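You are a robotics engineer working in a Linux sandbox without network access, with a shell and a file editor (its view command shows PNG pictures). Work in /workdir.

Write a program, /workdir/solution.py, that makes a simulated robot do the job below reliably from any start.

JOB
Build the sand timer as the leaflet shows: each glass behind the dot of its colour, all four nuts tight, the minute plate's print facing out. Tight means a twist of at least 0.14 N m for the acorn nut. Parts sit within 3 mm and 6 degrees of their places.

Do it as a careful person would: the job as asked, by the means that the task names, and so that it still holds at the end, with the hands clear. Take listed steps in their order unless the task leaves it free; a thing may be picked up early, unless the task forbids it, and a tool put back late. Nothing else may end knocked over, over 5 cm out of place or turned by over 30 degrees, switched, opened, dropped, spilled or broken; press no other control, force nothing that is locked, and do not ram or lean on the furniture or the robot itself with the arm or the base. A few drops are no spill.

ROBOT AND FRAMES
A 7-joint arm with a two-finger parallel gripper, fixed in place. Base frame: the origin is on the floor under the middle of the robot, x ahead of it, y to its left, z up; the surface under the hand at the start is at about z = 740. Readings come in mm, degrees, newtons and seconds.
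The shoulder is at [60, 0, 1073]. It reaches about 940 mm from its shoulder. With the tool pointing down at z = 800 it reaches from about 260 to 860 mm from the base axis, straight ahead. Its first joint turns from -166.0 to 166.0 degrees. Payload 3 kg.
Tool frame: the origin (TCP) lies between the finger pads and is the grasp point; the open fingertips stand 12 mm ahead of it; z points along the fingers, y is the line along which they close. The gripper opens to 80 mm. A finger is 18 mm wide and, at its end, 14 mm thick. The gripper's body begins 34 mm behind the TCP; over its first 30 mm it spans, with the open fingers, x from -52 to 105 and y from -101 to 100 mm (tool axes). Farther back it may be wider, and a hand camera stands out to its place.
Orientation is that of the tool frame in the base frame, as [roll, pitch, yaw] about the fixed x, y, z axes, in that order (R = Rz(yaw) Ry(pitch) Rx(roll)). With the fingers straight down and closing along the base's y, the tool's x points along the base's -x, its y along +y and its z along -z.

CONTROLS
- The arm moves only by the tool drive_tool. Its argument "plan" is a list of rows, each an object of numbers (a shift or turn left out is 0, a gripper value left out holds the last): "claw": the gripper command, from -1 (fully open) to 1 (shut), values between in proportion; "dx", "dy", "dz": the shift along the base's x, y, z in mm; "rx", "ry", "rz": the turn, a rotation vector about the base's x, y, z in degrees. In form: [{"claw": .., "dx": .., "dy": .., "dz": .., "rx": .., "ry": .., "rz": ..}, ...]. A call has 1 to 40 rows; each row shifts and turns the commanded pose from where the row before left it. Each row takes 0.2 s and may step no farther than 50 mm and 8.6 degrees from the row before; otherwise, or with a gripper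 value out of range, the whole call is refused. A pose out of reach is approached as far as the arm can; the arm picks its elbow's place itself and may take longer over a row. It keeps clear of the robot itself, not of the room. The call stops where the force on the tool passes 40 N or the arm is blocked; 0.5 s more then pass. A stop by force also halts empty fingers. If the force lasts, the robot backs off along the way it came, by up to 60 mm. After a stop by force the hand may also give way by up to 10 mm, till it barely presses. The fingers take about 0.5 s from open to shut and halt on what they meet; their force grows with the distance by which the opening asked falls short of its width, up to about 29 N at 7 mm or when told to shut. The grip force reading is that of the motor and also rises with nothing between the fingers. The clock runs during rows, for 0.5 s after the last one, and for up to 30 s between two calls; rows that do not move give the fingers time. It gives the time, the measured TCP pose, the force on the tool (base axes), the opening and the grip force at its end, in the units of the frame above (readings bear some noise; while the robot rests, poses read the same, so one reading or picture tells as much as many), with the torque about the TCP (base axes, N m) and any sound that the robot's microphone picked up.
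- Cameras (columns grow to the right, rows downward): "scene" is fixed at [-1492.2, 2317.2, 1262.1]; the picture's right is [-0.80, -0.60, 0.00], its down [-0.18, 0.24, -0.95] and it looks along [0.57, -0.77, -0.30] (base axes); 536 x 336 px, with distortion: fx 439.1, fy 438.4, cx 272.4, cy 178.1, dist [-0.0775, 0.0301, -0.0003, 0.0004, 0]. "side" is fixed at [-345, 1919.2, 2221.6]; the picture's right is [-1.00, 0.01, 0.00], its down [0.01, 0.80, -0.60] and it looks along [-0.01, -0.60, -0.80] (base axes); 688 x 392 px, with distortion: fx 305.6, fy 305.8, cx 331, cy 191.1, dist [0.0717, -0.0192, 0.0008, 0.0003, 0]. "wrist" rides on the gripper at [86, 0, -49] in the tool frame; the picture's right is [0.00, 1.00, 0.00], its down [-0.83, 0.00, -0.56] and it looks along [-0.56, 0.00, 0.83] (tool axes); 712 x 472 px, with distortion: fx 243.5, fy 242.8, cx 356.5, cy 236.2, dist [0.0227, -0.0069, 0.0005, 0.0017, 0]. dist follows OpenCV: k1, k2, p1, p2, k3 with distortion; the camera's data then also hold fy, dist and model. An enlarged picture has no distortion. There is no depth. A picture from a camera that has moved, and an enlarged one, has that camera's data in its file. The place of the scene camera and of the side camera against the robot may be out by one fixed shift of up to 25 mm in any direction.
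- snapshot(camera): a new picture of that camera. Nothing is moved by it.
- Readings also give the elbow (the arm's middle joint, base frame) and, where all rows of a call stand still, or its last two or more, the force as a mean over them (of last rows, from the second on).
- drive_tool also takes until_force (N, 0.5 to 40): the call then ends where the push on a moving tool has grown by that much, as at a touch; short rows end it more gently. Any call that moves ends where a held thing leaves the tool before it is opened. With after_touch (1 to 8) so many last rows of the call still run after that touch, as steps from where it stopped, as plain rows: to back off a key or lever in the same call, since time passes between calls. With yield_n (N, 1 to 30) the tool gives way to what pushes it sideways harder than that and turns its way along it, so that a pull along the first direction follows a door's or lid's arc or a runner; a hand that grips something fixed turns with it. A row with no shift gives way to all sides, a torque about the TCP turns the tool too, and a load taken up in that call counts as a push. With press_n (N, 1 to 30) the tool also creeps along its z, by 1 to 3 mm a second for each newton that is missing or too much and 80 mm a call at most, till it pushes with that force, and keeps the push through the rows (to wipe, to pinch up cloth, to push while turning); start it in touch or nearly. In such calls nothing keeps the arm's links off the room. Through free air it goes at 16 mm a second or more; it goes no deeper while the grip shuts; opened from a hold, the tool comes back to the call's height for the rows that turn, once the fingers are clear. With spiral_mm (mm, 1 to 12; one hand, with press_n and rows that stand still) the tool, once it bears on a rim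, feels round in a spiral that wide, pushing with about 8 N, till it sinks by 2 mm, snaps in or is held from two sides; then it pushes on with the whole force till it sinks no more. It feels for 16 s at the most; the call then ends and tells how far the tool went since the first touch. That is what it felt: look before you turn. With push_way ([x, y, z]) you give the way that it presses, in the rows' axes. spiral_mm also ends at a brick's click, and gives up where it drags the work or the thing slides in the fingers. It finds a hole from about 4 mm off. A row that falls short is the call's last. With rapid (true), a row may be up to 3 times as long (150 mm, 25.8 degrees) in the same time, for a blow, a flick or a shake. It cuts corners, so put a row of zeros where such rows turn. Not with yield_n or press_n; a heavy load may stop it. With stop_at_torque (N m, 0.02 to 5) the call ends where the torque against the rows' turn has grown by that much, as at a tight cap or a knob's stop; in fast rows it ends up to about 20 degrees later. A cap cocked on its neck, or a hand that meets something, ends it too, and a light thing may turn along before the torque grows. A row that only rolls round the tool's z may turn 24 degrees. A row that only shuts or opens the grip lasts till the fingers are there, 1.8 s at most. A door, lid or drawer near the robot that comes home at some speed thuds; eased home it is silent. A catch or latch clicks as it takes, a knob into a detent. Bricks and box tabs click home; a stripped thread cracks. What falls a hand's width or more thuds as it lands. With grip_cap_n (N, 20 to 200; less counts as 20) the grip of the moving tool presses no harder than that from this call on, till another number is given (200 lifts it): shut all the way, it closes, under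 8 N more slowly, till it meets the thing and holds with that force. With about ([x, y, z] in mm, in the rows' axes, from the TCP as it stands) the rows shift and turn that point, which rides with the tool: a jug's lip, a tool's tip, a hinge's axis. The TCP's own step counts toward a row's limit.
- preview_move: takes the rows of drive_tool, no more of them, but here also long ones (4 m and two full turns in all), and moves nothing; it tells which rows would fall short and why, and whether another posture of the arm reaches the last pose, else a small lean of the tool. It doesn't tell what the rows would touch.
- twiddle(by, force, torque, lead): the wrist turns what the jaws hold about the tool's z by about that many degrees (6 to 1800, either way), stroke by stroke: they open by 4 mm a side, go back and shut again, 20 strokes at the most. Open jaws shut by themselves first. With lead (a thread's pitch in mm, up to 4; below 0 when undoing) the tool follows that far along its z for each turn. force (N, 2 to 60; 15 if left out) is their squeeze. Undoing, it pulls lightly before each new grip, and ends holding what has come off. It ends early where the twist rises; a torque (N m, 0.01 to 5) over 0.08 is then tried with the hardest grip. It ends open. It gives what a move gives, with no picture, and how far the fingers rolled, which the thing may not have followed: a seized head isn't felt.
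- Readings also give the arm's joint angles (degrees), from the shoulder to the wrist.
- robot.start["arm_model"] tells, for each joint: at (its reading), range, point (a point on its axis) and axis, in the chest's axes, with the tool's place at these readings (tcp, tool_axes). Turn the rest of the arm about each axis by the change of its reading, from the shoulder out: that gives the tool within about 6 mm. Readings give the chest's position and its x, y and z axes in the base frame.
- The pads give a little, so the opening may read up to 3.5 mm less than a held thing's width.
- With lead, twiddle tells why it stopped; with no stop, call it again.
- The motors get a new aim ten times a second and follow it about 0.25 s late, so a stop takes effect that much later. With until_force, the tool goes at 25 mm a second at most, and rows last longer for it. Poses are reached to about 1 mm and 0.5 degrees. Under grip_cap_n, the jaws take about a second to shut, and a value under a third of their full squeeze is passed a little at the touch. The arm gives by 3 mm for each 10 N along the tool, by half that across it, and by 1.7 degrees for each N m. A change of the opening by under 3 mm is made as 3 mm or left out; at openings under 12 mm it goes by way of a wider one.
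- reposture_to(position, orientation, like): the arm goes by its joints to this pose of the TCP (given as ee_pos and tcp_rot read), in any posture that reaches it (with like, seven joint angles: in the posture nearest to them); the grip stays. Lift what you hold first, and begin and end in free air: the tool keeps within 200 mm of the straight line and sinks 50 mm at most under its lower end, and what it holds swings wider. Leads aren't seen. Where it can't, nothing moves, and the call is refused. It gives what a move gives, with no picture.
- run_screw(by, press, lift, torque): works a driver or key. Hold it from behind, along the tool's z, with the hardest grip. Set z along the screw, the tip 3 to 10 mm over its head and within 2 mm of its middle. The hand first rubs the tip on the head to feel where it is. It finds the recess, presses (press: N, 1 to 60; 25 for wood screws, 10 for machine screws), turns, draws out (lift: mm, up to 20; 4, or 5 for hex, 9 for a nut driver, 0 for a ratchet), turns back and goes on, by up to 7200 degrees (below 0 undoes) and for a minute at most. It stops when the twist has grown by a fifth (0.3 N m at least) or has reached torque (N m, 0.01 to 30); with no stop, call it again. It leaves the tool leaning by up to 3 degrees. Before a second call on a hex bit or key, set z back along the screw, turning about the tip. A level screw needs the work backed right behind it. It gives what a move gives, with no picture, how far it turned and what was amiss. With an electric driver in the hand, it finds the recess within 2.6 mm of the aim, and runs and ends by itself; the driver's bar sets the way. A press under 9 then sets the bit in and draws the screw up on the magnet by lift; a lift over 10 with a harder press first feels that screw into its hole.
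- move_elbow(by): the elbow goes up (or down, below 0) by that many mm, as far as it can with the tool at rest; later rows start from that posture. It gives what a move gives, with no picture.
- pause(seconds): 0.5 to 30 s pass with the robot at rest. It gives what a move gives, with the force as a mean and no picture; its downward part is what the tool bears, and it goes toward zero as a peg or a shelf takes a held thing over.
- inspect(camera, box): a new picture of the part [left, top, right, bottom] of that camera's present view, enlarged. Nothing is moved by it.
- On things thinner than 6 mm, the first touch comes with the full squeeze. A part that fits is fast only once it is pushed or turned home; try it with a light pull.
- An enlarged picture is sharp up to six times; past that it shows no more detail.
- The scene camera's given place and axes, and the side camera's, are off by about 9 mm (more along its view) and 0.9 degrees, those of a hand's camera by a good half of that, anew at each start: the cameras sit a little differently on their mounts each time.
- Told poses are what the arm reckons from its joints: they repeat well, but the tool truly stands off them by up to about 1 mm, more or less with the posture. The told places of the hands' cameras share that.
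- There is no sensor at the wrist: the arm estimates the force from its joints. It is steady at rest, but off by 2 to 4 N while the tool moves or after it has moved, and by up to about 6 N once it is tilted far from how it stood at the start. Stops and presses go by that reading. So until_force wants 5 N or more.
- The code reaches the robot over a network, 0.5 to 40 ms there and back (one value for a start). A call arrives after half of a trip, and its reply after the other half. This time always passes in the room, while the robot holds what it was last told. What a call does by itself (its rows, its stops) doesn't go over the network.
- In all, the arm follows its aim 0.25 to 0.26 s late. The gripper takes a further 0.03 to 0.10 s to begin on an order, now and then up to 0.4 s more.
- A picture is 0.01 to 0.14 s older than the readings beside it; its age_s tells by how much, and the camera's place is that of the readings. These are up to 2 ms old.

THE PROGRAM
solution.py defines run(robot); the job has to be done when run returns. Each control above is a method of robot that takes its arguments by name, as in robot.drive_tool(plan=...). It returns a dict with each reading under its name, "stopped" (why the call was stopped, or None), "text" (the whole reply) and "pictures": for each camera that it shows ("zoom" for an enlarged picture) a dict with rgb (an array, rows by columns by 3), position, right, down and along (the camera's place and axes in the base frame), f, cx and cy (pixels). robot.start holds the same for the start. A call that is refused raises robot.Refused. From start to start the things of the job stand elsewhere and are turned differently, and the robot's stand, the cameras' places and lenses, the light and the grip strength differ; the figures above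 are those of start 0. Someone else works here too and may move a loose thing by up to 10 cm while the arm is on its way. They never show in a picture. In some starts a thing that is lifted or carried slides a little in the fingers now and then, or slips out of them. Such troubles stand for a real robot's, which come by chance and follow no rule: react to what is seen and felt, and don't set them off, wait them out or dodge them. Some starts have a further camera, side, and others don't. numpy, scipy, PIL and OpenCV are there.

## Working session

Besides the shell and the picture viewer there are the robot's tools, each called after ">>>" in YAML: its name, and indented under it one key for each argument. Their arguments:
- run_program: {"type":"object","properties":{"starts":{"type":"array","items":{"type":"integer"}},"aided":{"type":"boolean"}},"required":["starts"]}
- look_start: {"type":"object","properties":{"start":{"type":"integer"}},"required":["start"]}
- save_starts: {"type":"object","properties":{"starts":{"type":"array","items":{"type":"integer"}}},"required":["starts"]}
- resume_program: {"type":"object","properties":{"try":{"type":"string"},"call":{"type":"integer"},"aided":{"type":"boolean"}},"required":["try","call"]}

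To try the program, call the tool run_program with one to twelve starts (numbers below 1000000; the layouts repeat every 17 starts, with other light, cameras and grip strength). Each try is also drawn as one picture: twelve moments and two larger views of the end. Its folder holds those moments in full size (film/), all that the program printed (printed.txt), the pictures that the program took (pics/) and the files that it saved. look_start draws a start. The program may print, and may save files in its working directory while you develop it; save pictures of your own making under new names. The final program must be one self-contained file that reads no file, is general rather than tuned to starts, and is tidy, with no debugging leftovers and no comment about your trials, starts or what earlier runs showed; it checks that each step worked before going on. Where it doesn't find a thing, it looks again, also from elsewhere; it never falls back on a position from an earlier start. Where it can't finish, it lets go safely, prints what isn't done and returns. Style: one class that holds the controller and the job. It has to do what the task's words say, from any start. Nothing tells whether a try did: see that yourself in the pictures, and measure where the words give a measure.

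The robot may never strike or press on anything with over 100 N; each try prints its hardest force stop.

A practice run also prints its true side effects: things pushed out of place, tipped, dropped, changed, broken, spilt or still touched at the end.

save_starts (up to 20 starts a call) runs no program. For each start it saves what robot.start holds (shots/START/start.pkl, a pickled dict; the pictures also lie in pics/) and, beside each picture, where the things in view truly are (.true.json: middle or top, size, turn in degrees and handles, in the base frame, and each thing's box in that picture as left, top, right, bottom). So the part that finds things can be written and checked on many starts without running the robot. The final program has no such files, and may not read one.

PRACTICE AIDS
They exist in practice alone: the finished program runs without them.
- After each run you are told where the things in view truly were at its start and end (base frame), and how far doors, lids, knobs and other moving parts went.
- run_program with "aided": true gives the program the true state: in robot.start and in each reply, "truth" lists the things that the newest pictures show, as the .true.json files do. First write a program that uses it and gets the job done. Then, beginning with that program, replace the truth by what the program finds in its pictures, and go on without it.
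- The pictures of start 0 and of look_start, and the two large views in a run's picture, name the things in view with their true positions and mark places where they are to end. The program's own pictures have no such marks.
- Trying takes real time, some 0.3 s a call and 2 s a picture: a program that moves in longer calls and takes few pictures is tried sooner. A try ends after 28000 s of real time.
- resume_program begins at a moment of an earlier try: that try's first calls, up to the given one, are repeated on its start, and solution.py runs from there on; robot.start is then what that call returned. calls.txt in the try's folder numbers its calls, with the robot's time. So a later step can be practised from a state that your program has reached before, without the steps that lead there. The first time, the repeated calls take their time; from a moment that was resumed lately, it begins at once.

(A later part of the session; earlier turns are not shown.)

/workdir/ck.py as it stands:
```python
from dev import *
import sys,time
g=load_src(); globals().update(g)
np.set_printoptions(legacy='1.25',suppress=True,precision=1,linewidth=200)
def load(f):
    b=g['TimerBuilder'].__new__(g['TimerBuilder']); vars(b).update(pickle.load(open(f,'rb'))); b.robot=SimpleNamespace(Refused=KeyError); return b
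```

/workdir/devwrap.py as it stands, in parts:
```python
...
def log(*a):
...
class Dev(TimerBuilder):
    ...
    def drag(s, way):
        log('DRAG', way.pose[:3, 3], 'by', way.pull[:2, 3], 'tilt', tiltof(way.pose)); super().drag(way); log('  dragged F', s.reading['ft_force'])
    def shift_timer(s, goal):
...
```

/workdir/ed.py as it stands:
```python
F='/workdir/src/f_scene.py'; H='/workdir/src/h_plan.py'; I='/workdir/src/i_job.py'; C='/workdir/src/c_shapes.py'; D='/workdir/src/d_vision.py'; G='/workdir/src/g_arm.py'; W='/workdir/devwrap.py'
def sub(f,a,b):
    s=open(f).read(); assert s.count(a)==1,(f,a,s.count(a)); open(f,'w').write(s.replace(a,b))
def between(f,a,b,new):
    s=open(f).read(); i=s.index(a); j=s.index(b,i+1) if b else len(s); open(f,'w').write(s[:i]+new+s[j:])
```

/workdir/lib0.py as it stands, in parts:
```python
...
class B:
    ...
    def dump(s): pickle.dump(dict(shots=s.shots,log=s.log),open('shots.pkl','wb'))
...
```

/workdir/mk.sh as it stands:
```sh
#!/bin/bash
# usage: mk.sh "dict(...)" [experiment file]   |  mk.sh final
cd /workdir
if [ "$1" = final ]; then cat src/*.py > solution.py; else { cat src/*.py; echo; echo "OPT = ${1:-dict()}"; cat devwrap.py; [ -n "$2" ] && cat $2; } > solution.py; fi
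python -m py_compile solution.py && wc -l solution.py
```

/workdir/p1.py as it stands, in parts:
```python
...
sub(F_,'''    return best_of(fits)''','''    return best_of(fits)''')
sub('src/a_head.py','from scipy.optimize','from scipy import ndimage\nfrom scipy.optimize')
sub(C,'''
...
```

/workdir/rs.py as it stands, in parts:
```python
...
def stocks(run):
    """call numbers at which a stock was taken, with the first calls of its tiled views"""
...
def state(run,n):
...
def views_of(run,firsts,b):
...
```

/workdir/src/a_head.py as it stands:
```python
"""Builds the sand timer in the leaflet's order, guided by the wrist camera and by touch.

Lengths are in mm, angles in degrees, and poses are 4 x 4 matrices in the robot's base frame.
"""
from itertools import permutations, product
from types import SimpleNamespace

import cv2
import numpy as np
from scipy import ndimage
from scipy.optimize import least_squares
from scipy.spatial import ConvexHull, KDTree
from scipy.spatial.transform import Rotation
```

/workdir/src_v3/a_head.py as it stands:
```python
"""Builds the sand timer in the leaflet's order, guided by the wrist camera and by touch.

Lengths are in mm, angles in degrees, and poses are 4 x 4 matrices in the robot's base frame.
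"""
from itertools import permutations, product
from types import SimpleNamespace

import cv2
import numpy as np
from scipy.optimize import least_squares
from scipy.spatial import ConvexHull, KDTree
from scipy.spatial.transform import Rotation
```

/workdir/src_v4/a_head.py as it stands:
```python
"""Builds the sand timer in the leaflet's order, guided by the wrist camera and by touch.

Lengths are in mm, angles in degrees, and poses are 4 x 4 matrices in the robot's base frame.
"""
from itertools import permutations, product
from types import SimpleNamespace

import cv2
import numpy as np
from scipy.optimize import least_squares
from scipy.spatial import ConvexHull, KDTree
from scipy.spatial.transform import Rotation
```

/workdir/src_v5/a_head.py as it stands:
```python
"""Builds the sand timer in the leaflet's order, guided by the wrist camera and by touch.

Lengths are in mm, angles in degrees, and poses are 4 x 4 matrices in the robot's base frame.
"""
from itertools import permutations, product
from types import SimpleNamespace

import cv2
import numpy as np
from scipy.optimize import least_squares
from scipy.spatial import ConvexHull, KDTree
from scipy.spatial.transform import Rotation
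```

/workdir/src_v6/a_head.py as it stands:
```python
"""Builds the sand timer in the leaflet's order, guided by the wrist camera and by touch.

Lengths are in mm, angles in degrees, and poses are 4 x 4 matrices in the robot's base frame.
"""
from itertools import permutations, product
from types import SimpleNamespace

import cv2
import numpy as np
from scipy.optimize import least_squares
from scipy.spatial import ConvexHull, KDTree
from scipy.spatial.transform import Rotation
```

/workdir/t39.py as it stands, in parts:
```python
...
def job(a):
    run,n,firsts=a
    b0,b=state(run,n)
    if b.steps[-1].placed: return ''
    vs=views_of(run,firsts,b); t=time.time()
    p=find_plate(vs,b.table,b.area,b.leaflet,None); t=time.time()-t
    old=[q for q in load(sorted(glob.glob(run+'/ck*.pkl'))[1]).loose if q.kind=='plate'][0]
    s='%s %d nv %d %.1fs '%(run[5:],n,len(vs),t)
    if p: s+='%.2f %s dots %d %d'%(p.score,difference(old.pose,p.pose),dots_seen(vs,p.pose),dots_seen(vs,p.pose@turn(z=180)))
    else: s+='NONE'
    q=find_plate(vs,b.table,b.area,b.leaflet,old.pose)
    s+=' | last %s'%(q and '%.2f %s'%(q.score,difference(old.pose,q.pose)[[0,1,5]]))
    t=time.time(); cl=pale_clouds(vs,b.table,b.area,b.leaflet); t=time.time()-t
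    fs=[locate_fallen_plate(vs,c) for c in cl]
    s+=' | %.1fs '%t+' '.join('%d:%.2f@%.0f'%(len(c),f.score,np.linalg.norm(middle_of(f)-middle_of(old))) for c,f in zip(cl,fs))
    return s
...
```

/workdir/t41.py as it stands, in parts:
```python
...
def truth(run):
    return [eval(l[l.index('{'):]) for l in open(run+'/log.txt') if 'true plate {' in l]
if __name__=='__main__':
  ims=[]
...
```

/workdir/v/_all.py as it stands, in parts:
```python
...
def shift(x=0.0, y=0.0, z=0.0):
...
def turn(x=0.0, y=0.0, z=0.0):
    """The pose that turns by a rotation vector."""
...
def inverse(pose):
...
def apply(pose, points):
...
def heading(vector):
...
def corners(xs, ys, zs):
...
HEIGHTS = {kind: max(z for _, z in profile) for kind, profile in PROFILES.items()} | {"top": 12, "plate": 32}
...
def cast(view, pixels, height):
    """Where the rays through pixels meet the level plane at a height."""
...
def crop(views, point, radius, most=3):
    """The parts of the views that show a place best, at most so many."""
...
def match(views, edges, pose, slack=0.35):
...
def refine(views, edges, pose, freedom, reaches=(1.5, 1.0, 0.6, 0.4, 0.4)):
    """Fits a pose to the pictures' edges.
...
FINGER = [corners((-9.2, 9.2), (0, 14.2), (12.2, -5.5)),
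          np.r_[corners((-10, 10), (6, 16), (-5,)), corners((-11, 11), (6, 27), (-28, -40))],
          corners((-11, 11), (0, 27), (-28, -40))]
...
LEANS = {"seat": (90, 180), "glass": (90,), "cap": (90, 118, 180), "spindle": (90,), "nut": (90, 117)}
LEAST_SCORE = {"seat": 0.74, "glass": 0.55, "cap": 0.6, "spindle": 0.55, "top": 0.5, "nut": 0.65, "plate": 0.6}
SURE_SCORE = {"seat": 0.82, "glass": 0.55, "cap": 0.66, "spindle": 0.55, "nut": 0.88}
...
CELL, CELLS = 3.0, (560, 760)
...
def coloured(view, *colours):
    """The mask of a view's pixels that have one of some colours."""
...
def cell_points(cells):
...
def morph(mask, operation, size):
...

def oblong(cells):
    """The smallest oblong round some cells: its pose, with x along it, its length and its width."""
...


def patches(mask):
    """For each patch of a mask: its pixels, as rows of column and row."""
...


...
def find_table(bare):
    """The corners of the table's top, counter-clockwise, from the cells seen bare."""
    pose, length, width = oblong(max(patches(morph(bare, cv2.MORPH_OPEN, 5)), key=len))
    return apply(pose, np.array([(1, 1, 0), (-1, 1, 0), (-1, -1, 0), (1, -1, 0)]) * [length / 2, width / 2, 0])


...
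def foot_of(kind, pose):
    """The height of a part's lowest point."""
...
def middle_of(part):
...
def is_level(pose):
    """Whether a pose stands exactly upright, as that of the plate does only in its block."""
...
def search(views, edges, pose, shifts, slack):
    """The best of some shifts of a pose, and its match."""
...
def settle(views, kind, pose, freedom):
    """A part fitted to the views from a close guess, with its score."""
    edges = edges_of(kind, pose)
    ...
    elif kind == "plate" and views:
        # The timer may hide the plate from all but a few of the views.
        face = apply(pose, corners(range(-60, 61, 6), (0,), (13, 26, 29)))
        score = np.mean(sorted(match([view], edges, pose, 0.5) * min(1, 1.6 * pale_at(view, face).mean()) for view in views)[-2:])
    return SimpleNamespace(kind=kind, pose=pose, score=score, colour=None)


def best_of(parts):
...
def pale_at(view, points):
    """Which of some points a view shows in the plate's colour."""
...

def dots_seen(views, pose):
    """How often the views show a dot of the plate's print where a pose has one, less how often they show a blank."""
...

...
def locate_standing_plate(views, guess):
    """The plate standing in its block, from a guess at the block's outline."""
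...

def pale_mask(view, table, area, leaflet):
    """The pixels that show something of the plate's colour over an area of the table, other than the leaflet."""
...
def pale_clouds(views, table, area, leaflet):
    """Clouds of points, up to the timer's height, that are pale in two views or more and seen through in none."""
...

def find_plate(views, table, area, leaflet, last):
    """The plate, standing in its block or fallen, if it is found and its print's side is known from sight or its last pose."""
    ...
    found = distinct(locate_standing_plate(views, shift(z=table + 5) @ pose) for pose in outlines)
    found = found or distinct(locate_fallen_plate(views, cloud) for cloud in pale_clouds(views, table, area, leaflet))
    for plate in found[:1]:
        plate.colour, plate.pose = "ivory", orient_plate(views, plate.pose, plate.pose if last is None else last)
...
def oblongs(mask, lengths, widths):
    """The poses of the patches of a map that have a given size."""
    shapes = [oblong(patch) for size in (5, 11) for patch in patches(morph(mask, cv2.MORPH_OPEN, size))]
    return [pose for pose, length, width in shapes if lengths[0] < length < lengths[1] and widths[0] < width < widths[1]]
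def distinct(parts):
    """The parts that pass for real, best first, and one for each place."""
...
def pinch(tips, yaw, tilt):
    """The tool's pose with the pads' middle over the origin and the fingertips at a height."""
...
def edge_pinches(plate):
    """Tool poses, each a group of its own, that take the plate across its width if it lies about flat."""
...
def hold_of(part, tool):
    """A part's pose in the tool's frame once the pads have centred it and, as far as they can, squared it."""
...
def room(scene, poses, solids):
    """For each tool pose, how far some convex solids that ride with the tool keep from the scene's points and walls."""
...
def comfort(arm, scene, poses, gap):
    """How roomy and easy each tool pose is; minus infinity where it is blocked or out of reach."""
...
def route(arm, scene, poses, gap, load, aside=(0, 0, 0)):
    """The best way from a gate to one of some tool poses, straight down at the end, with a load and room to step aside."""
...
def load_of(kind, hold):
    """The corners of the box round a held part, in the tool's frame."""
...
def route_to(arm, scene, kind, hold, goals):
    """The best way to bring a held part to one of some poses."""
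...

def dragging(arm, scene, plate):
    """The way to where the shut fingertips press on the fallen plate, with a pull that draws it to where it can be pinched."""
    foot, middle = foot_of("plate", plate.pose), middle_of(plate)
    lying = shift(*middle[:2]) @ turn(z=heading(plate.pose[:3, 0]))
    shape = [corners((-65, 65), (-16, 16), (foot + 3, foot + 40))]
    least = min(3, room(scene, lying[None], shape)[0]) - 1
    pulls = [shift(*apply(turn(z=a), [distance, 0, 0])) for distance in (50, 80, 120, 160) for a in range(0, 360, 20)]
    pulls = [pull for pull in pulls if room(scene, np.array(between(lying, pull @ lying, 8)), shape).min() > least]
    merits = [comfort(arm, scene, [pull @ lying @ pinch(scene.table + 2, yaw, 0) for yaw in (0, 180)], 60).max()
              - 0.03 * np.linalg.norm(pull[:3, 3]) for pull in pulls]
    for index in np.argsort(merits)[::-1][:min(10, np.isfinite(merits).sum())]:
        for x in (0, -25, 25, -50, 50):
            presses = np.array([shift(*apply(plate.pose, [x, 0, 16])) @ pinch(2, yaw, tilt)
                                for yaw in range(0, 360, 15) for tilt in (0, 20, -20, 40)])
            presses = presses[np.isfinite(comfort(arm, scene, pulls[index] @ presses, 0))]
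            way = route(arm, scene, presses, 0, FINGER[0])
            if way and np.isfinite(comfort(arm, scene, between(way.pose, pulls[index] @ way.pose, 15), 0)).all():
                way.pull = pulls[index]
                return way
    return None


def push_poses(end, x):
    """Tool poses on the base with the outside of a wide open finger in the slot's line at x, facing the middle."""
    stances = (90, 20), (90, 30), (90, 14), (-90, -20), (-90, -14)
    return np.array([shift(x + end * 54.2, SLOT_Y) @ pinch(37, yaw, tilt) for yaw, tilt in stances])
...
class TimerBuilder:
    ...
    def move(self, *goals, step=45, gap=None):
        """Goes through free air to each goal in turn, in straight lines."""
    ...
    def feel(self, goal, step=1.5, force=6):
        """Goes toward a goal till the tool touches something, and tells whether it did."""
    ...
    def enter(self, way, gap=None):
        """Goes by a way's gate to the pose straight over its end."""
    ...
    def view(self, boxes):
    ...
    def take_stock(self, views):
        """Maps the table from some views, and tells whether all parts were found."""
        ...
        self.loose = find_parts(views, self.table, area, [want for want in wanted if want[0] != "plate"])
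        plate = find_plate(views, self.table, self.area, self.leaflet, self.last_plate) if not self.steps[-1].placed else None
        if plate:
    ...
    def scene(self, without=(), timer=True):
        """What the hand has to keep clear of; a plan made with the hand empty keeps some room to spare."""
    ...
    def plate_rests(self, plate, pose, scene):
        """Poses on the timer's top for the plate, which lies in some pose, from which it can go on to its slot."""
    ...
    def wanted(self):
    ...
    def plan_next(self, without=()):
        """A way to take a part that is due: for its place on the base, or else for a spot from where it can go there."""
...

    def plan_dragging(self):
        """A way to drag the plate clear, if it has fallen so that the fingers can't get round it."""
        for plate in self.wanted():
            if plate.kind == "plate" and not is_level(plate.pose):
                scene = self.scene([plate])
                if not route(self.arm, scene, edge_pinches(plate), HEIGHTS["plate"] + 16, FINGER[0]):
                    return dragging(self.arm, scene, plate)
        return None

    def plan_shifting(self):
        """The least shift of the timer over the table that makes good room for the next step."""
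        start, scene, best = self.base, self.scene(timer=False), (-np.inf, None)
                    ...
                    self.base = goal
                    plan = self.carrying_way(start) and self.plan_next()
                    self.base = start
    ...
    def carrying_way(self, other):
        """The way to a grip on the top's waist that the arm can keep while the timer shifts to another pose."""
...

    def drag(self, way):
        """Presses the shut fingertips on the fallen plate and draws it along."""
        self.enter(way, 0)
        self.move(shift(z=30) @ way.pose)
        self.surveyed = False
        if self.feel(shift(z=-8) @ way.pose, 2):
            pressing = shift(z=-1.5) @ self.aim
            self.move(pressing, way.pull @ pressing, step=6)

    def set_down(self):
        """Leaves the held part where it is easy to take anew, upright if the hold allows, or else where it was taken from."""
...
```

View /workdir/v/m.png

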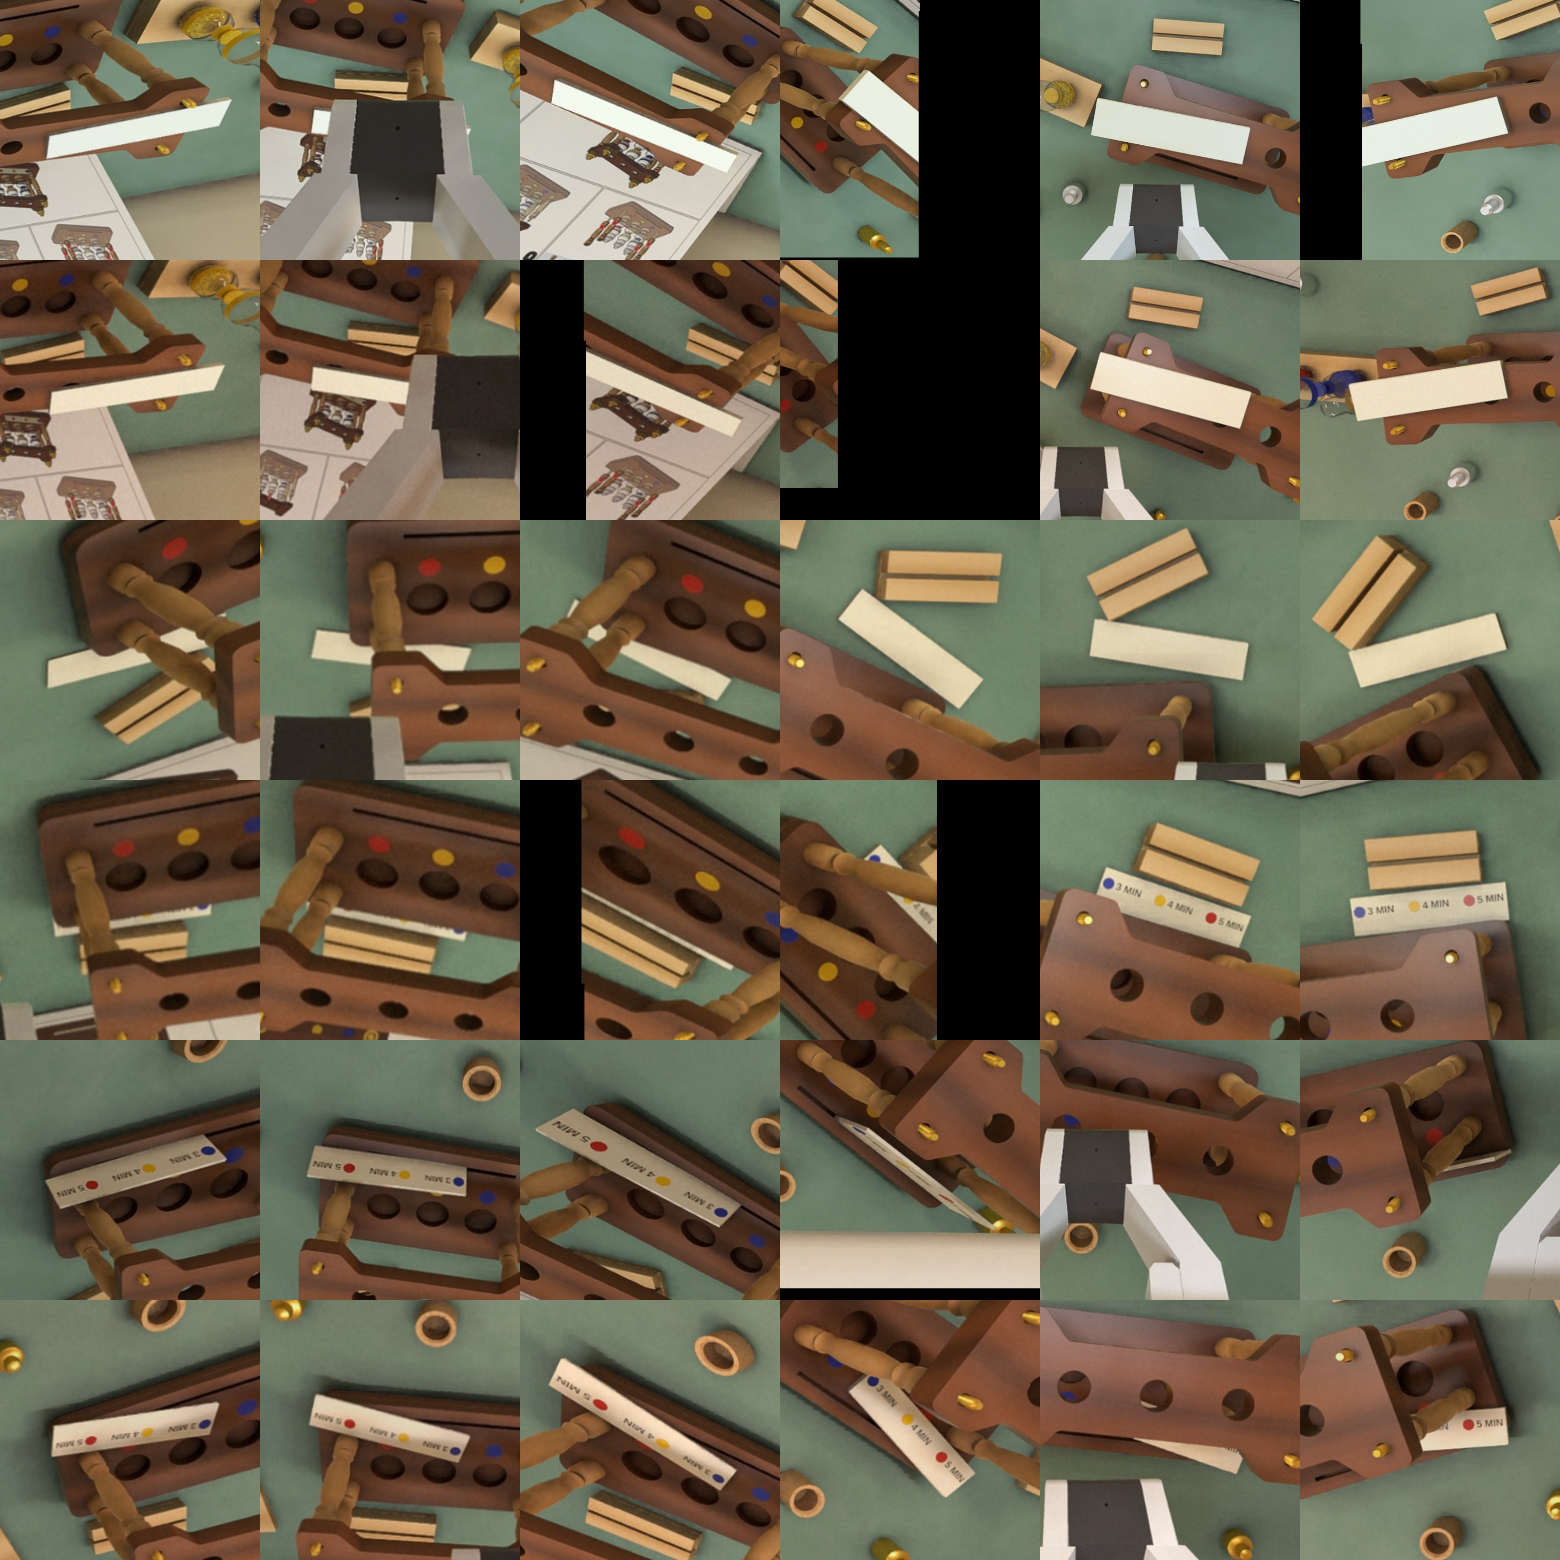

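```bash
cd /workdir && python - <<'EOF'
from ed import *
between(F,'def pale_mask(','def find_plate(','''def fallen_plate_guesses(view, table):
    """Flat poses of the plate, each at the height at which it would fill one of a view's pale patches."""
    eye, guesses = view.pose[:3, 3], []
    for patch in patches(morph(coloured(view, "ivory", "steel"), cv2.MORPH_OPEN, 5)):
        pose, length, width = oblong(cast(view, cv2.convexHull(patch)[:, 0], table))
        middle = eye + (shift(z=table) @ pose - shift(*eye))[:3, 3] * min(1, 130 / length)
        if length > 95 and 2.6 < length / width < 12 and middle[2] < table + 175:
            guesses.append(shift(*middle) @ turn(z=heading(pose[:3, 0])))
    return guesses


def locate_fallen_plate(views, guess):
    """The plate, rolled by any angle, from a guess at its middle and its length."""
    face = apply(guess, corners(range(-60, 61, 6), (-8, 0, 8), (0,)))
    near = sorted(crop(views, guess[:3, 3], 100, len(views)), key=lambda view: -pale_at(view, face).sum())[:3]
    shifts = corners(*[range(-12, 13, 4)] * 3) @ guess[:3, :3].T
    guesses = [search(near, fallen_plate_edges, guess @ turn(x=roll) @ shift(z=-16), shifts, 3) for roll in range(0, 180, 15)]
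    guesses.sort(key=lambda entry: -entry[1])
    rough = (refine(near, fallen_plate_edges, pose, 3 * np.eye(6), (5, 3, 2)) for pose, _ in guesses[:3])
    return best_of(settle(near, "plate", pose, np.eye(6)) for pose in rough)


''')
between(F,'def oblong(','def patches(','''def oblong(points):
    """The smallest oblong round some points: its pose, with x along it, its length and its width."""
    middle, (length, width), angle = cv2.minAreaRect(points[:, :2].astype(np.float32))
    return shift(*middle) @ turn(z=angle + 90 * (width > length)), max(length, width) + CELL, min(length, width) + CELL


''')
sub(F,'oblong(max(patches(morph(bare, cv2.MORPH_OPEN, 5)), key=len))','oblong(cell_points(max(patches(morph(bare, cv2.MORPH_OPEN, 5)), key=len)))')
sub(F,'[oblong(patch) for size','[oblong(cell_points(patch)) for size')
sub(F,'''        face = apply(pose, corners(range(-60, 61, 6), (0,), (13, 26, 29)))
        score = np.mean(sorted(match([view], edges, pose, 0.5) * min(1, 1.6 * pale_at(view, face).mean()) for view in views)[-2:])
''','''        score = np.mean(sorted(match([view], edges, pose, 0.5) * paleness(view, pose) for view in views)[-2:])
''')
sub(F,'def dots_seen(','''def paleness(view, pose):
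    """How well a view shows the plate's face as pale and, if it has fallen, as standing out all round; from 0 to 1."""
    share = pale_at(view, apply(pose, corners(range(-60, 61, 6), (0,), (13, 26, 29)))).mean()
    sides = [corners(range(-60, 61, 6), (0,), (z,)) for z in (-7, 39)] if not is_level(pose) else []
    return np.clip(1.6 * (share - max((pale_at(view, apply(pose, side)).mean() for side in sides), default=0)), 0, 1)


def dots_seen(''')
sub(F,'def find_plate(views, table, area, leaflet, last):','def find_plate(views, table, area, last):')
sub(F,'''    found = found or distinct(locate_fallen_plate(views, cloud) for cloud in pale_clouds(views, table, area, leaflet))
''','''    if not found:
        guesses = [guess for view in views for guess in fallen_plate_guesses(view, table)]
        guesses.sort(key=lambda guess: -sum(paleness(view, guess @ turn(x=90) @ shift(z=-16)) for view in views))
        found = distinct(locate_fallen_plate(views, guess) for guess in guesses[:5])
''')
sub(I,'self.area, self.leaflet, self.last_plate)','self.area, self.last_plate)')
sub('src/a_head.py','from scipy import ndimage\n','')
EOF
cat > t42.py <<'EOF'
from t41 import *
from multiprocessing import Pool
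def job(a):
    run,n,firsts,tr=a
    b0,b=state(run,n); vs=views_of(run,firsts,b); t=time.time()
    gs=[g for v in vs for g in fallen_plate_guesses(v,b.table)]
    gs.sort(key=lambda guess: -sum(paleness(view, guess @ turn(x=90) @ shift(z=-16)) for view in vs))
    fs=[locate_fallen_plate(vs,g) for g in gs[:7]]
    c=np.array(tr['centre'])
    st=locate_standing_plate(vs, shift(*b0.last_plate[:2,3],b.table+5)@turn(z=heading(b0.last_plate[:3,0])))
    return '%s %d nv %d ng %d %.1fs true %s st %.2f | '%(run[5:],n,len(vs),len(gs),time.time()-t,c,st.score)+' '.join('%.2f@%.0f'%(f.score,np.linalg.norm(middle_of(f)-c)) for f in fs)
if __name__=='__main__':
    cv2.setNumThreads(1); jobs=[]
    for r in sorted(glob.glob('runs/033_*')):
        ss=stocks(r); ts=[l for l in open(r+'/log.txt') if 'true plate' in l]
        drop=[int(l.split()[0]) for l in open(r+'/log.txt') if 'DROP' in l][0]
        jobs+=[(r,n,f,eval(t[t.index('{'):])) for (n,f),t in zip(ss,ts) if n>drop and '{' in t][:4]
    for s in Pool(2).imap(job,jobs): print(s,flush=True)
EOF
time python t42.py
```

```text
033_start137 243 nv 6 ng 6 4.5s true [662.  83. 872.] st 0.07 | 0.99@1 0.99@1 0.30@168 0.30@126 0.13@118 0.00@1516
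033_start137 273 nv 11 ng 11 8.1s true [662.  83. 872.] st 0.07 | 1.00@1 0.99@1 1.00@1 0.80@2 1.00@1 0.40@167 0.40@167
033_start137 310 nv 6 ng 6 3.6s true [662.  83. 872.] st 0.26 | 0.95@1 0.94@2 0.85@2 0.37@640 0.50@1778 0.42@486
033_start137 340 nv 11 ng 12 8.1s true [662.  83. 872.] st 0.20 | 0.81@2 1.00@2 1.00@1 1.00@1 0.81@2 1.00@1 0.22@167
033_start139 243 nv 6 ng 5 3.8s true [705.  76. 741.] st 0.28 | 0.99@1 0.99@1 0.99@2 0.99@1 0.00@546
033_start139 292 nv 6 ng 8 4.5s true [720.  78. 741.] st 0.17 | 0.98@2 0.99@1 0.99@1 0.99@1 0.00@483 0.00@681 0.16@263
033_start139 335 nv 6 ng 10 4.3s true [700. 115. 741.] st 0.07 | 1.00@1 1.00@1 1.00@1 1.00@1 0.94@1 0.00@700 0.00@972
033_start139 390 nv 6 ng 6 3.8s true [700. 115. 741.] st 0.40 | 0.99@1 0.91@1 0.99@1 0.99@1 0.95@0 0.29@512
033_start140 243 nv 6 ng 3 2.5s true [681.  25. 741.] st 0.37 | 0.99@1 0.99@1 0.99@1
033_start140 280 nv 6 ng 5 3.4s true [681.  25. 741.] st 0.07 | 1.00@1 1.00@1 1.00@1 0.00@253 0.09@493
033_start140 310 nv 11 ng 8 5.6s true [681.  25. 741.] st 0.13 | 1.00@1 1.00@1 1.00@1 1.00@1 1.00@1 0.01@354 0.00@253
033_start140 352 nv 6 ng 4 2.8s true [681.  25. 741.] st 0.51 | 0.99@1 0.99@1 0.99@1 0.04@229
033_start144 243 nv 6 ng 8 4.1s true [ 553. -121.  741.] st 0.10 | 0.94@3 0.95@2 0.92@2 0.98@1 0.80@3 0.09@578 0.31@370
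033_start145 245 nv 6 ng 8 3.5s true [726. -63. 741.] st 0.19 | 0.66@19 0.67@9 0.01@35 0.63@16 0.11@1272 0.32@577 0.25@582
033_start145 275 nv 11 ng 12 5.8s true [726. -63. 741.] st 0.44 | 0.84@2 0.84@2 0.78@4 0.01@14 0.81@4 0.82@4 0.82@1
033_start145 312 nv 6 ng 9 3.8s true [726. -63. 741.] st 0.18 | 0.86@1 0.31@288 0.28@18 0.23@104 0.87@4 0.00@1621 0.00@983
033_start145 342 nv 11 ng 13 6.1s true [726. -63. 741.] st 0.35 | 0.87@1 0.67@18 0.08@34 0.63@3 0.86@1 0.00@122 0.85@2
033_start146 246 nv 6 ng 7 4.0s true [609.  20. 763.] st 0.39 | 0.92@1 0.92@1 0.92@1 0.93@0 0.38@28 0.19@1464 0.25@92
033_start146 289 nv 6 ng 8 4.5s true [593.  52. 763.] st 0.17 | 0.90@2 0.93@1 0.93@1 0.86@1 0.39@19 0.11@244 0.30@151
033_start146 332 nv 6 ng 7 3.8s true [543.  41. 741.] st 0.12 | 0.98@1 0.98@1 0.99@1 0.98@1 0.96@1 0.99@1 0.20@393
033_start147 240 nv 6 ng 6 3.1s true [785. 101. 761.] st 0.07 | 0.39@607 0.18@355 0.11@188 0.00@33 0.00@20 0.00@1487
033_start147 270 nv 11 ng 16 5.0s true [785. 101. 761.] st 0.03 | 0.05@360 0.21@353 0.00@15 0.23@608 0.07@206 0.00@493 0.17@1754
033_start154 244 nv 6 ng 5 3.4s true [671.  85. 872.] st 0.11 | 0.94@1 0.94@1 0.31@763 0.38@510 0.00@1387
033_start154 274 nv 11 ng 8 6.2s true [671.  85. 872.] st 0.14 | 1.00@1 1.00@1 0.97@1 1.00@1 0.31@763 0.38@510 0.00@1387
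033_start154 311 nv 6 ng 6 3.5s true [671.  85. 872.] st 0.05 | 0.93@3 0.93@3 0.00@1411 0.00@1224 0.00@1077 0.02@1109
033_start154 341 nv 11 ng 10 7.0s true [671.  85. 872.] st 0.26 | 1.00@1 1.00@1 1.00@1 1.00@1 0.00@1180 0.00@1411 0.00@1233
033_start156 243 nv 6 ng 7 3.2s true [701.  90. 741.] st 0.03 | 1.00@1 1.00@1 0.94@0 1.00@1 0.04@502 0.01@1862 0.00@1213
033_start157 294 nv 6 ng 6 3.1s true [556.  51. 777.] st 0.24 | 0.91@2 0.52@54 0.77@9 0.38@368 0.15@61 0.00@1378
033_start157 331 nv 6 ng 5 3.2s true [556.  51. 777.] st 0.16 | 0.90@2 0.69@35 0.81@5 0.09@80 0.04@454
033_start157 368 nv 6 ng 5 2.9s true [556.  51. 777.] st 0.13 | 0.90@2 0.77@12 0.83@11 0.13@370 0.03@81
033_start161 244 nv 6 ng 6 3.3s true [748. -56. 761.] st 0.08 | 0.19@71 0.40@9 0.00@172 0.26@108 0.00@1697 0.00@1821
033_start162 299 nv 6 ng 8 3.5s true [618. -58. 763.] st 0.47 | 0.89@1 0.89@3 0.89@3 0.85@1 0.00@636 0.27@110 0.00@2162
033_start162 336 nv 6 ng 10 3.6s true [618. -58. 763.] st 0.49 | 0.89@3 0.89@3 0.89@3 0.84@1 0.00@615 0.36@97 0.00@1895
033_start162 373 nv 6 ng 7 3.9s true [618. -58. 763.] st 0.42 | 0.88@3 0.88@3 0.88@3 0.74@1 0.73@1 0.36@87 0.00@531
real	1m46.200s
user	3m21.230s
sys	0m3.512s
```

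```bash
cd /workdir && python - <<'EOF'
from ed import *
sub(F,'''    return best_of(settle(near, "plate", pose, np.eye(6)) for pose in rough)
''','''    plate = best_of(settle(near, "plate", pose, np.eye(6)) for pose in rough)
    if abs(plate.pose[2, 1]) > 0.994:
        flat = turn(z=heading(plate.pose[:3, 0])) @ turn(x=np.copysign(90, plate.pose[2, 1]))
        plate = settle(near, "plate", shift(*middle_of(plate)) @ flat @ shift(z=-16), np.eye(6)[[0, 1, 2, 5]])
    return plate
''')
sub(F,'"plate": 0.6}','"plate": 0.7}')
EOF
cat > t43.py <<'EOF'
from t41 import *
from multiprocessing import Pool
def prep(n,k=0,runno='033'):
    run='runs/%s_start%d'%(runno,n)
    drop=[int(l.split()[0]) for l in open(run+'/log.txt') if 'DROP' in l][0]
    c,firsts=[s for s in stocks(run) if s[0]>drop][k]; b0,b=state(run,c); vs=views_of(run,firsts,b)
    b.last_plate=state(run,drop+6)[0].last_plate
    b.take_stock(vs)
    for s in b.steps[:-1]: s.placed=s.done=True
    b.loose=[p for p in b.loose if p.kind=='plate']
    return b
def job(a):
    b=prep(*a); pickle.dump({k:v for k,v in vars(b).items() if k!='robot'},open('v/st%d.pkl'%a[0],'wb'))
    if not b.loose: return '%s none'%(a,)
    p=b.loose[0]; s='%s %.2f %s rel %s'%(a,p.score,middle_of(p),apply(inverse(b.base),middle_of(p)))+str((inverse(b.base)@p.pose)[:3,:3].T.round(2).tolist()); t=time.time()
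    w=b.plan_next(); s+=' next %s %.0fs'%(w and (w.pose[:3,3],'%.0f'%w.merit),time.time()-t); t=time.time()
    if not w:
        w=b.plan_dragging(); s+=' drag %s %.0fs'%(w and (w.pose[:3,3],w.pull[:2,3],'%.0f'%w.merit),time.time()-t); t=time.time()
    if not w:
        w=b.plan_shifting(); s+=' shift %s %.0fs'%(w is not None and (w-b.base)[:2,3],time.time()-t)
    return s
if __name__=='__main__':
    cv2.setNumThreads(1)
    for s in Pool(2).imap(job,[(137,0),(139,0),(140,0),(145,1),(146,0),(154,0),(157,0),(162,0)]): print(s,flush=True)
EOF
time python t43.py
```

```text
(137, 0) 0.99 [662.4  84.1 872. ] rel [-47.1  -3.3 131.9][[0.99, 0.11, -0.0], [0.0, -0.0, 1.0], [0.11, -0.99, -0.0]] next (array([660.7,  44.2, 884.7]), '-13') 6s
(139, 0) 0.99 [705.2  76.5 742. ] rel [168.7  77.6   2.2][[0.38, -0.92, -0.0], [-0.0, -0.0, 1.0], [-0.92, -0.38, -0.0]] next (array([700. , 117.3, 757.1]), '-13') 4s
(140, 0) 0.98 [681.8  25.7 740.9] rel [70.8 71.3  1.2][[0.98, -0.2, -0.0], [-0.0, -0.0, 1.0], [-0.2, -0.98, -0.0]] next None 5s drag None 0s shift [ 0. 30.] 28s
(145, 1) 0.84 [727.2 -63.1 739.1] rel [39.9 61.7 -0.5][[1.0, -0.03, -0.01], [-0.01, 0.2, -0.98], [0.03, 0.98, 0.2]] next None 5s drag None 0s shift False 160s
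(146, 0) 0.93 [609.2  20.5 762.5] rel [-51.7 -46.4  24.1][[0.97, 0.23, 0.0], [0.0, 0.0, -1.0], [-0.23, 0.97, 0.0]] next None 5s drag (array([594. ,  70.3, 779.8]), array([-91.9,  77.1]), '-13') 1s
(154, 0) 0.93 [671.   85.8 871.4] rel [-50.    5.2 131.9][[0.99, 0.12, -0.0], [0.0, -0.0, 1.0], [0.12, -0.99, -0.0]] next (array([669.8,  45.9, 884.1]), '-13') 6s
(157, 0) 0.91 [556.5  51.  778.8] rel [ 44.4 -52.4  38.8][[1.0, 0.01, 0.04], [0.0, 0.95, -0.32], [-0.04, 0.32, 0.95]] next None 0s drag None 10s shift [26. 15.] 10s
(162, 0) 0.94 [616.3 -57.4 764.5] rel [ 44.  -47.1  24.9][[0.97, -0.23, 0.0], [0.0, 0.0, -1.0], [0.23, 0.97, 0.0]] next None 6s drag None 9s shift [ 0. 48.] 127s
real	5m3.184s
user	8m14.916s
sys	0m3.536s
```

```bash
cd /workdir && cat > t44.py <<'EOF'
from ck import *
for n in (140,145,157,162):
    b=load('v/st%d.pkl'%n); p=b.loose[0]; sc=b.scene([p]); arm=b.arm
    pin=edge_pinches(p); rests=b.plate_rests(p,p.pose,sc)
    print(n,'pinches',len(pin),'rests',len(rests))
    if pin: print('  comfort',comfort(arm,sc,[g[0] for g in pin],48).round(0))
    for g in pin:
        hold=hold_of(p,g[0]); w=route(arm,sc,g,48,FINGER[0])
        if w: print('   ',bool(route(arm,sc,g,48,load_of('plate',hold))),bool(route_to(arm,sc,'plate',hold,rests)),end='')
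    foot, middle = foot_of("plate", p.pose), middle_of(p)
    lying = shift(*middle[:2]) @ turn(z=heading(p.pose[:3, 0]))
    shape = [corners((-65, 65), (-16, 16), (foot + 3, foot + 40))]
    least = min(3, room(sc, lying[None], shape)[0]) - 1
    pulls = [shift(*apply(turn(z=a), [distance, 0, 0])) for distance in (50, 80, 120, 160) for a in range(0, 360, 20)]
    pulls = [pull for pull in pulls if room(sc, np.array(between(lying, pull @ lying, 8)), shape).min() > least]
    print('\n  least',least,'pulls',[q[:2,3].round().tolist() for q in pulls])
    for x in (0,-25,25,-50,50):
        presses = np.array([shift(*apply(p.pose, [x, 0, 16])) @ pinch(2, yaw, tilt) for yaw in range(0, 360, 15) for tilt in (0, 20, -20, 40)])
        c=comfort(arm,sc,presses,0); print('  x',x,np.isfinite(c).sum(),c.max(),bool(route(arm,sc,presses,0,FINGER[0])))
EOF
python t44.py
```

```text
140 pinches 30 rests 7
  comfort [-inf -inf -inf -inf -inf -inf -inf -inf -inf -inf -inf -inf -inf -inf -inf -inf -inf -inf -inf -inf -inf -inf -inf -inf -inf -inf -inf -inf -inf -inf]

  least 1.0922529997446446 pulls [[9.0, 49.0], [-9.0, -49.0]]
  x 0 4 -9.147543701625178 True
  x -25 5 -4.055610765588948 True
  x 25 1 -10.032585208257357 True
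  x -50 6 -2.839034822281758 True
  x 50 9 -5.257032849112506 True
145 pinches 30 rests 7
  comfort [-inf -inf -inf -inf -inf -inf -inf -inf -inf -inf -inf -inf -inf -inf -inf -inf -inf -inf -inf -inf -inf -inf -inf -inf -inf -inf -inf -inf -inf -inf]

  least -3.064519983762354 pulls [[9.0, 49.0], [14.0, 79.0], [21.0, 118.0]]
  x 0 0 -inf False
  x -25 1 -13.865626095832473 True
  x 25 0 -inf False
  x -50 0 -inf False
  x 50 0 -inf False
157 pinches 0 rests 7

  least -1.9075752335930716 pulls [[-9.0, 49.0], [-25.0, 43.0], [-38.0, 32.0], [-47.0, 17.0], [-50.0, 0.0], [-47.0, -17.0], [-38.0, -32.0], [-25.0, -43.0], [-9.0, -49.0], [-14.0, 79.0], [-40.0, 69.0], [-61.0, 51.0], [-75.0, 27.0], [-80.0, 0.0], [-75.0, -27.0], [-61.0, -51.0], [-40.0, -69.0], [-14.0, -79.0], [-21.0, 118.0], [-60.0, 104.0], [-92.0, 77.0], [-113.0, 41.0], [-120.0, 0.0], [-113.0, -41.0], [-92.0, -77.0], [-60.0, -104.0], [-21.0, -118.0], [-28.0, 158.0], [-80.0, 139.0], [-123.0, 103.0], [-150.0, 55.0], [-160.0, 0.0], [-150.0, -55.0], [-123.0, -103.0], [-80.0, -139.0], [-28.0, -158.0]]
  x 0 0 -inf False
  x -25 0 -inf False
  x 25 1 -18.158128683741253 False
  x -50 0 -inf False
  x 50 1 -16.40799935105991 False
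162 pinches 30 rests 6
  comfort [-inf -inf -inf -inf -inf -inf -inf -inf -inf -inf -inf -inf -inf -inf -inf -inf -inf -inf -inf -inf -inf -inf -inf -inf -inf -inf -inf -inf -inf -inf]

  least 0.9276315167405578 pulls [[-9.0, 49.0], [-25.0, 43.0], [-38.0, 32.0], [-47.0, 17.0], [-50.0, 0.0], [-47.0, -17.0], [-38.0, -32.0], [-25.0, -43.0], [-40.0, 69.0], [-61.0, 51.0], [-75.0, 27.0], [-80.0, 0.0], [-75.0, -27.0], [-61.0, -51.0], [-40.0, -69.0], [-60.0, 104.0], [-92.0, 77.0], [-113.0, 41.0], [-120.0, 0.0], [-113.0, -41.0], [-92.0, -77.0], [-60.0, -104.0], [-80.0, 139.0], [-123.0, 103.0], [-150.0, 55.0], [-160.0, 0.0], [-150.0, -55.0], [-123.0, -103.0], [-80.0, -139.0]]
  x 0 0 -inf False
  x -25 0 -inf False
  x 25 0 -inf False
  x -50 0 -inf False
  x 50 2 -13.41553238234563 False
```

```bash
cd /workdir && python - <<'EOF'
from ed import *
between(H,'def dragging(','def push_poses(','''def dragging(arm, scene, plate):
    """The way to the end of a pull that draws the fallen plate into the open, and the press on it with which that begins."""
    foot = foot_of("plate", plate.pose)
    lying = shift(*middle_of(plate)[:2]) @ turn(z=heading(plate.pose[:3, 0]))
    shape = [corners((-62, 62), (-12, 12), (foot + 3, foot + 40))]
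    least = min(3, room(scene, lying[None], shape)[0]) - 1
    pulls = [shift(*(lying @ turn(z=a))[:2, 0] * distance) for distance in (50, 80, 120, 160) for a in range(0, 360, 15)]
    pulls = [pull for pull in pulls if room(scene, np.array(between(lying, pull @ lying, 8)), shape).min() > least]
    merits = [comfort(arm, scene, [pull @ lying @ pinch(scene.table + 2, yaw, 0) for yaw in (0, 180)], 60).max()
              - 0.03 * np.linalg.norm(pull[:3, 3]) for pull in pulls]
    ribs = [apply(plate.pose, [[x, 0, 0], [x, 0, 32]]) for x in (0, -25, 25, -52, 52)]
    groups = [np.array([shift(*rib.mean(0)[:2], rib[:, 2].max()) @ pinch(2, yaw, tilt)
                        for yaw in range(0, 360, 15) for tilt in (0, 20, -20, 40, -35, 55, 65)]) for rib in ribs]
    groups = [presses[np.isfinite(comfort(arm, scene, presses, 0))] for presses in groups]
    for index, presses in product(np.argsort(merits)[::-1][:min(12, np.isfinite(merits).sum())], groups):
        way = route(arm, scene, pulls[index] @ presses, 0, FINGER[0])
        if way:
            way.press = inverse(pulls[index]) @ way.pose
            lane = np.array(between(way.pose, way.press, 12))
            if np.isfinite(comfort(arm, scene, [*lane, *shift(z=8) @ lane], 0)).all():
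                return way
    return None


''')
between(I,'    def drag(self','    def set_down(','''    def drag(self, way):
        """Reaches in over the fallen plate, presses the shut fingertips on it and draws it out."""
        self.enter(way, 0)
        self.move(shift(z=8) @ way.pose, step=20)
        self.surveyed = False
        if not self.feel(shift(z=8) @ way.press, 4, 8) and self.feel(shift(z=-8) @ way.press, 2):
            self.move(shift(z=-1.5) @ self.aim)
        self.move(shift(*(way.pose - self.aim)[:2, 3]) @ self.aim, step=6)

''')
between(I,'    def plan_dragging(','    def plan_shifting(','''    def plan_dragging(self):
        """A way to drag the plate clear, if it has fallen and more is amiss than a place to lay it on the timer."""
        for plate in self.wanted():
            if plate.kind == "plate" and not is_level(plate.pose):
                scene = self.scene([plate])
                pinching = route(self.arm, scene, edge_pinches(plate), HEIGHTS["plate"] + 16, FINGER[0])
                if not pinching or self.plate_rests(plate, plate.pose, scene):
                    return dragging(self.arm, scene, plate)
        return None

''')
sub(I,'plan = self.carrying_way(start) and self.plan_next()','plan = self.carrying_way(start) and (self.plan_next() or self.plan_dragging())')
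sub(W,"log('DRAG', way.pose[:3, 3], 'by', way.pull[:2, 3],","log('DRAG', way.press[:3, 3], 'by', (way.pose - way.press)[:2, 3],")
EOF
cat > t45.py <<'EOF'
from ck import *
from multiprocessing import Pool
def job(n):
    b=load('v/st%d.pkl'%n); t=time.time()
    w=b.plan_dragging(); s='%d drag %s %.0fs'%(n,w and (w.press[:3,3]-middle_of(b.loose[0]),w.press[:3,2],(w.pose-w.press)[:2,3],'%.0f'%w.merit),time.time()-t); t=time.time()
    if not w:
        w=b.plan_shifting(); s+=' shift %s %.0fs'%(w is not None and (w-b.base)[:2,3],time.time()-t)
    return s
if __name__=='__main__':
    for s in Pool(2).imap(job,(145,140,146,157,162)): print(s,flush=True)
EOF
timeout 560 python t45.py
```

```text
145 drag None 1s shift [-60.6 -35. ] 156s
140 drag None 1s shift [ 0. 30.] 37s
146 drag (array([-2.1,  2.1, 15.5]), array([ 0.6, -0.6, -0.4]), array([-88.8,  80.8]), '-4') 2s
157 drag (array([-2.9, 25.7, 30.7]), array([ 0.8, -0.2, -0.6]), array([-116.2,   29.8]), '-0') 2s
162 drag (array([ -9.6, -25.7,  16.5]), array([ 0.6,  0.6, -0.6]), array([-114.2,   36.9]), '-1') 2s
```

```bash
cd /workdir && sed -i '/b.plan_shifting = lambda: None/d' exp20.py && ./mk.sh "dict(save=True, troubles=4)" exp20.py
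```

```text
2283 solution.py
```

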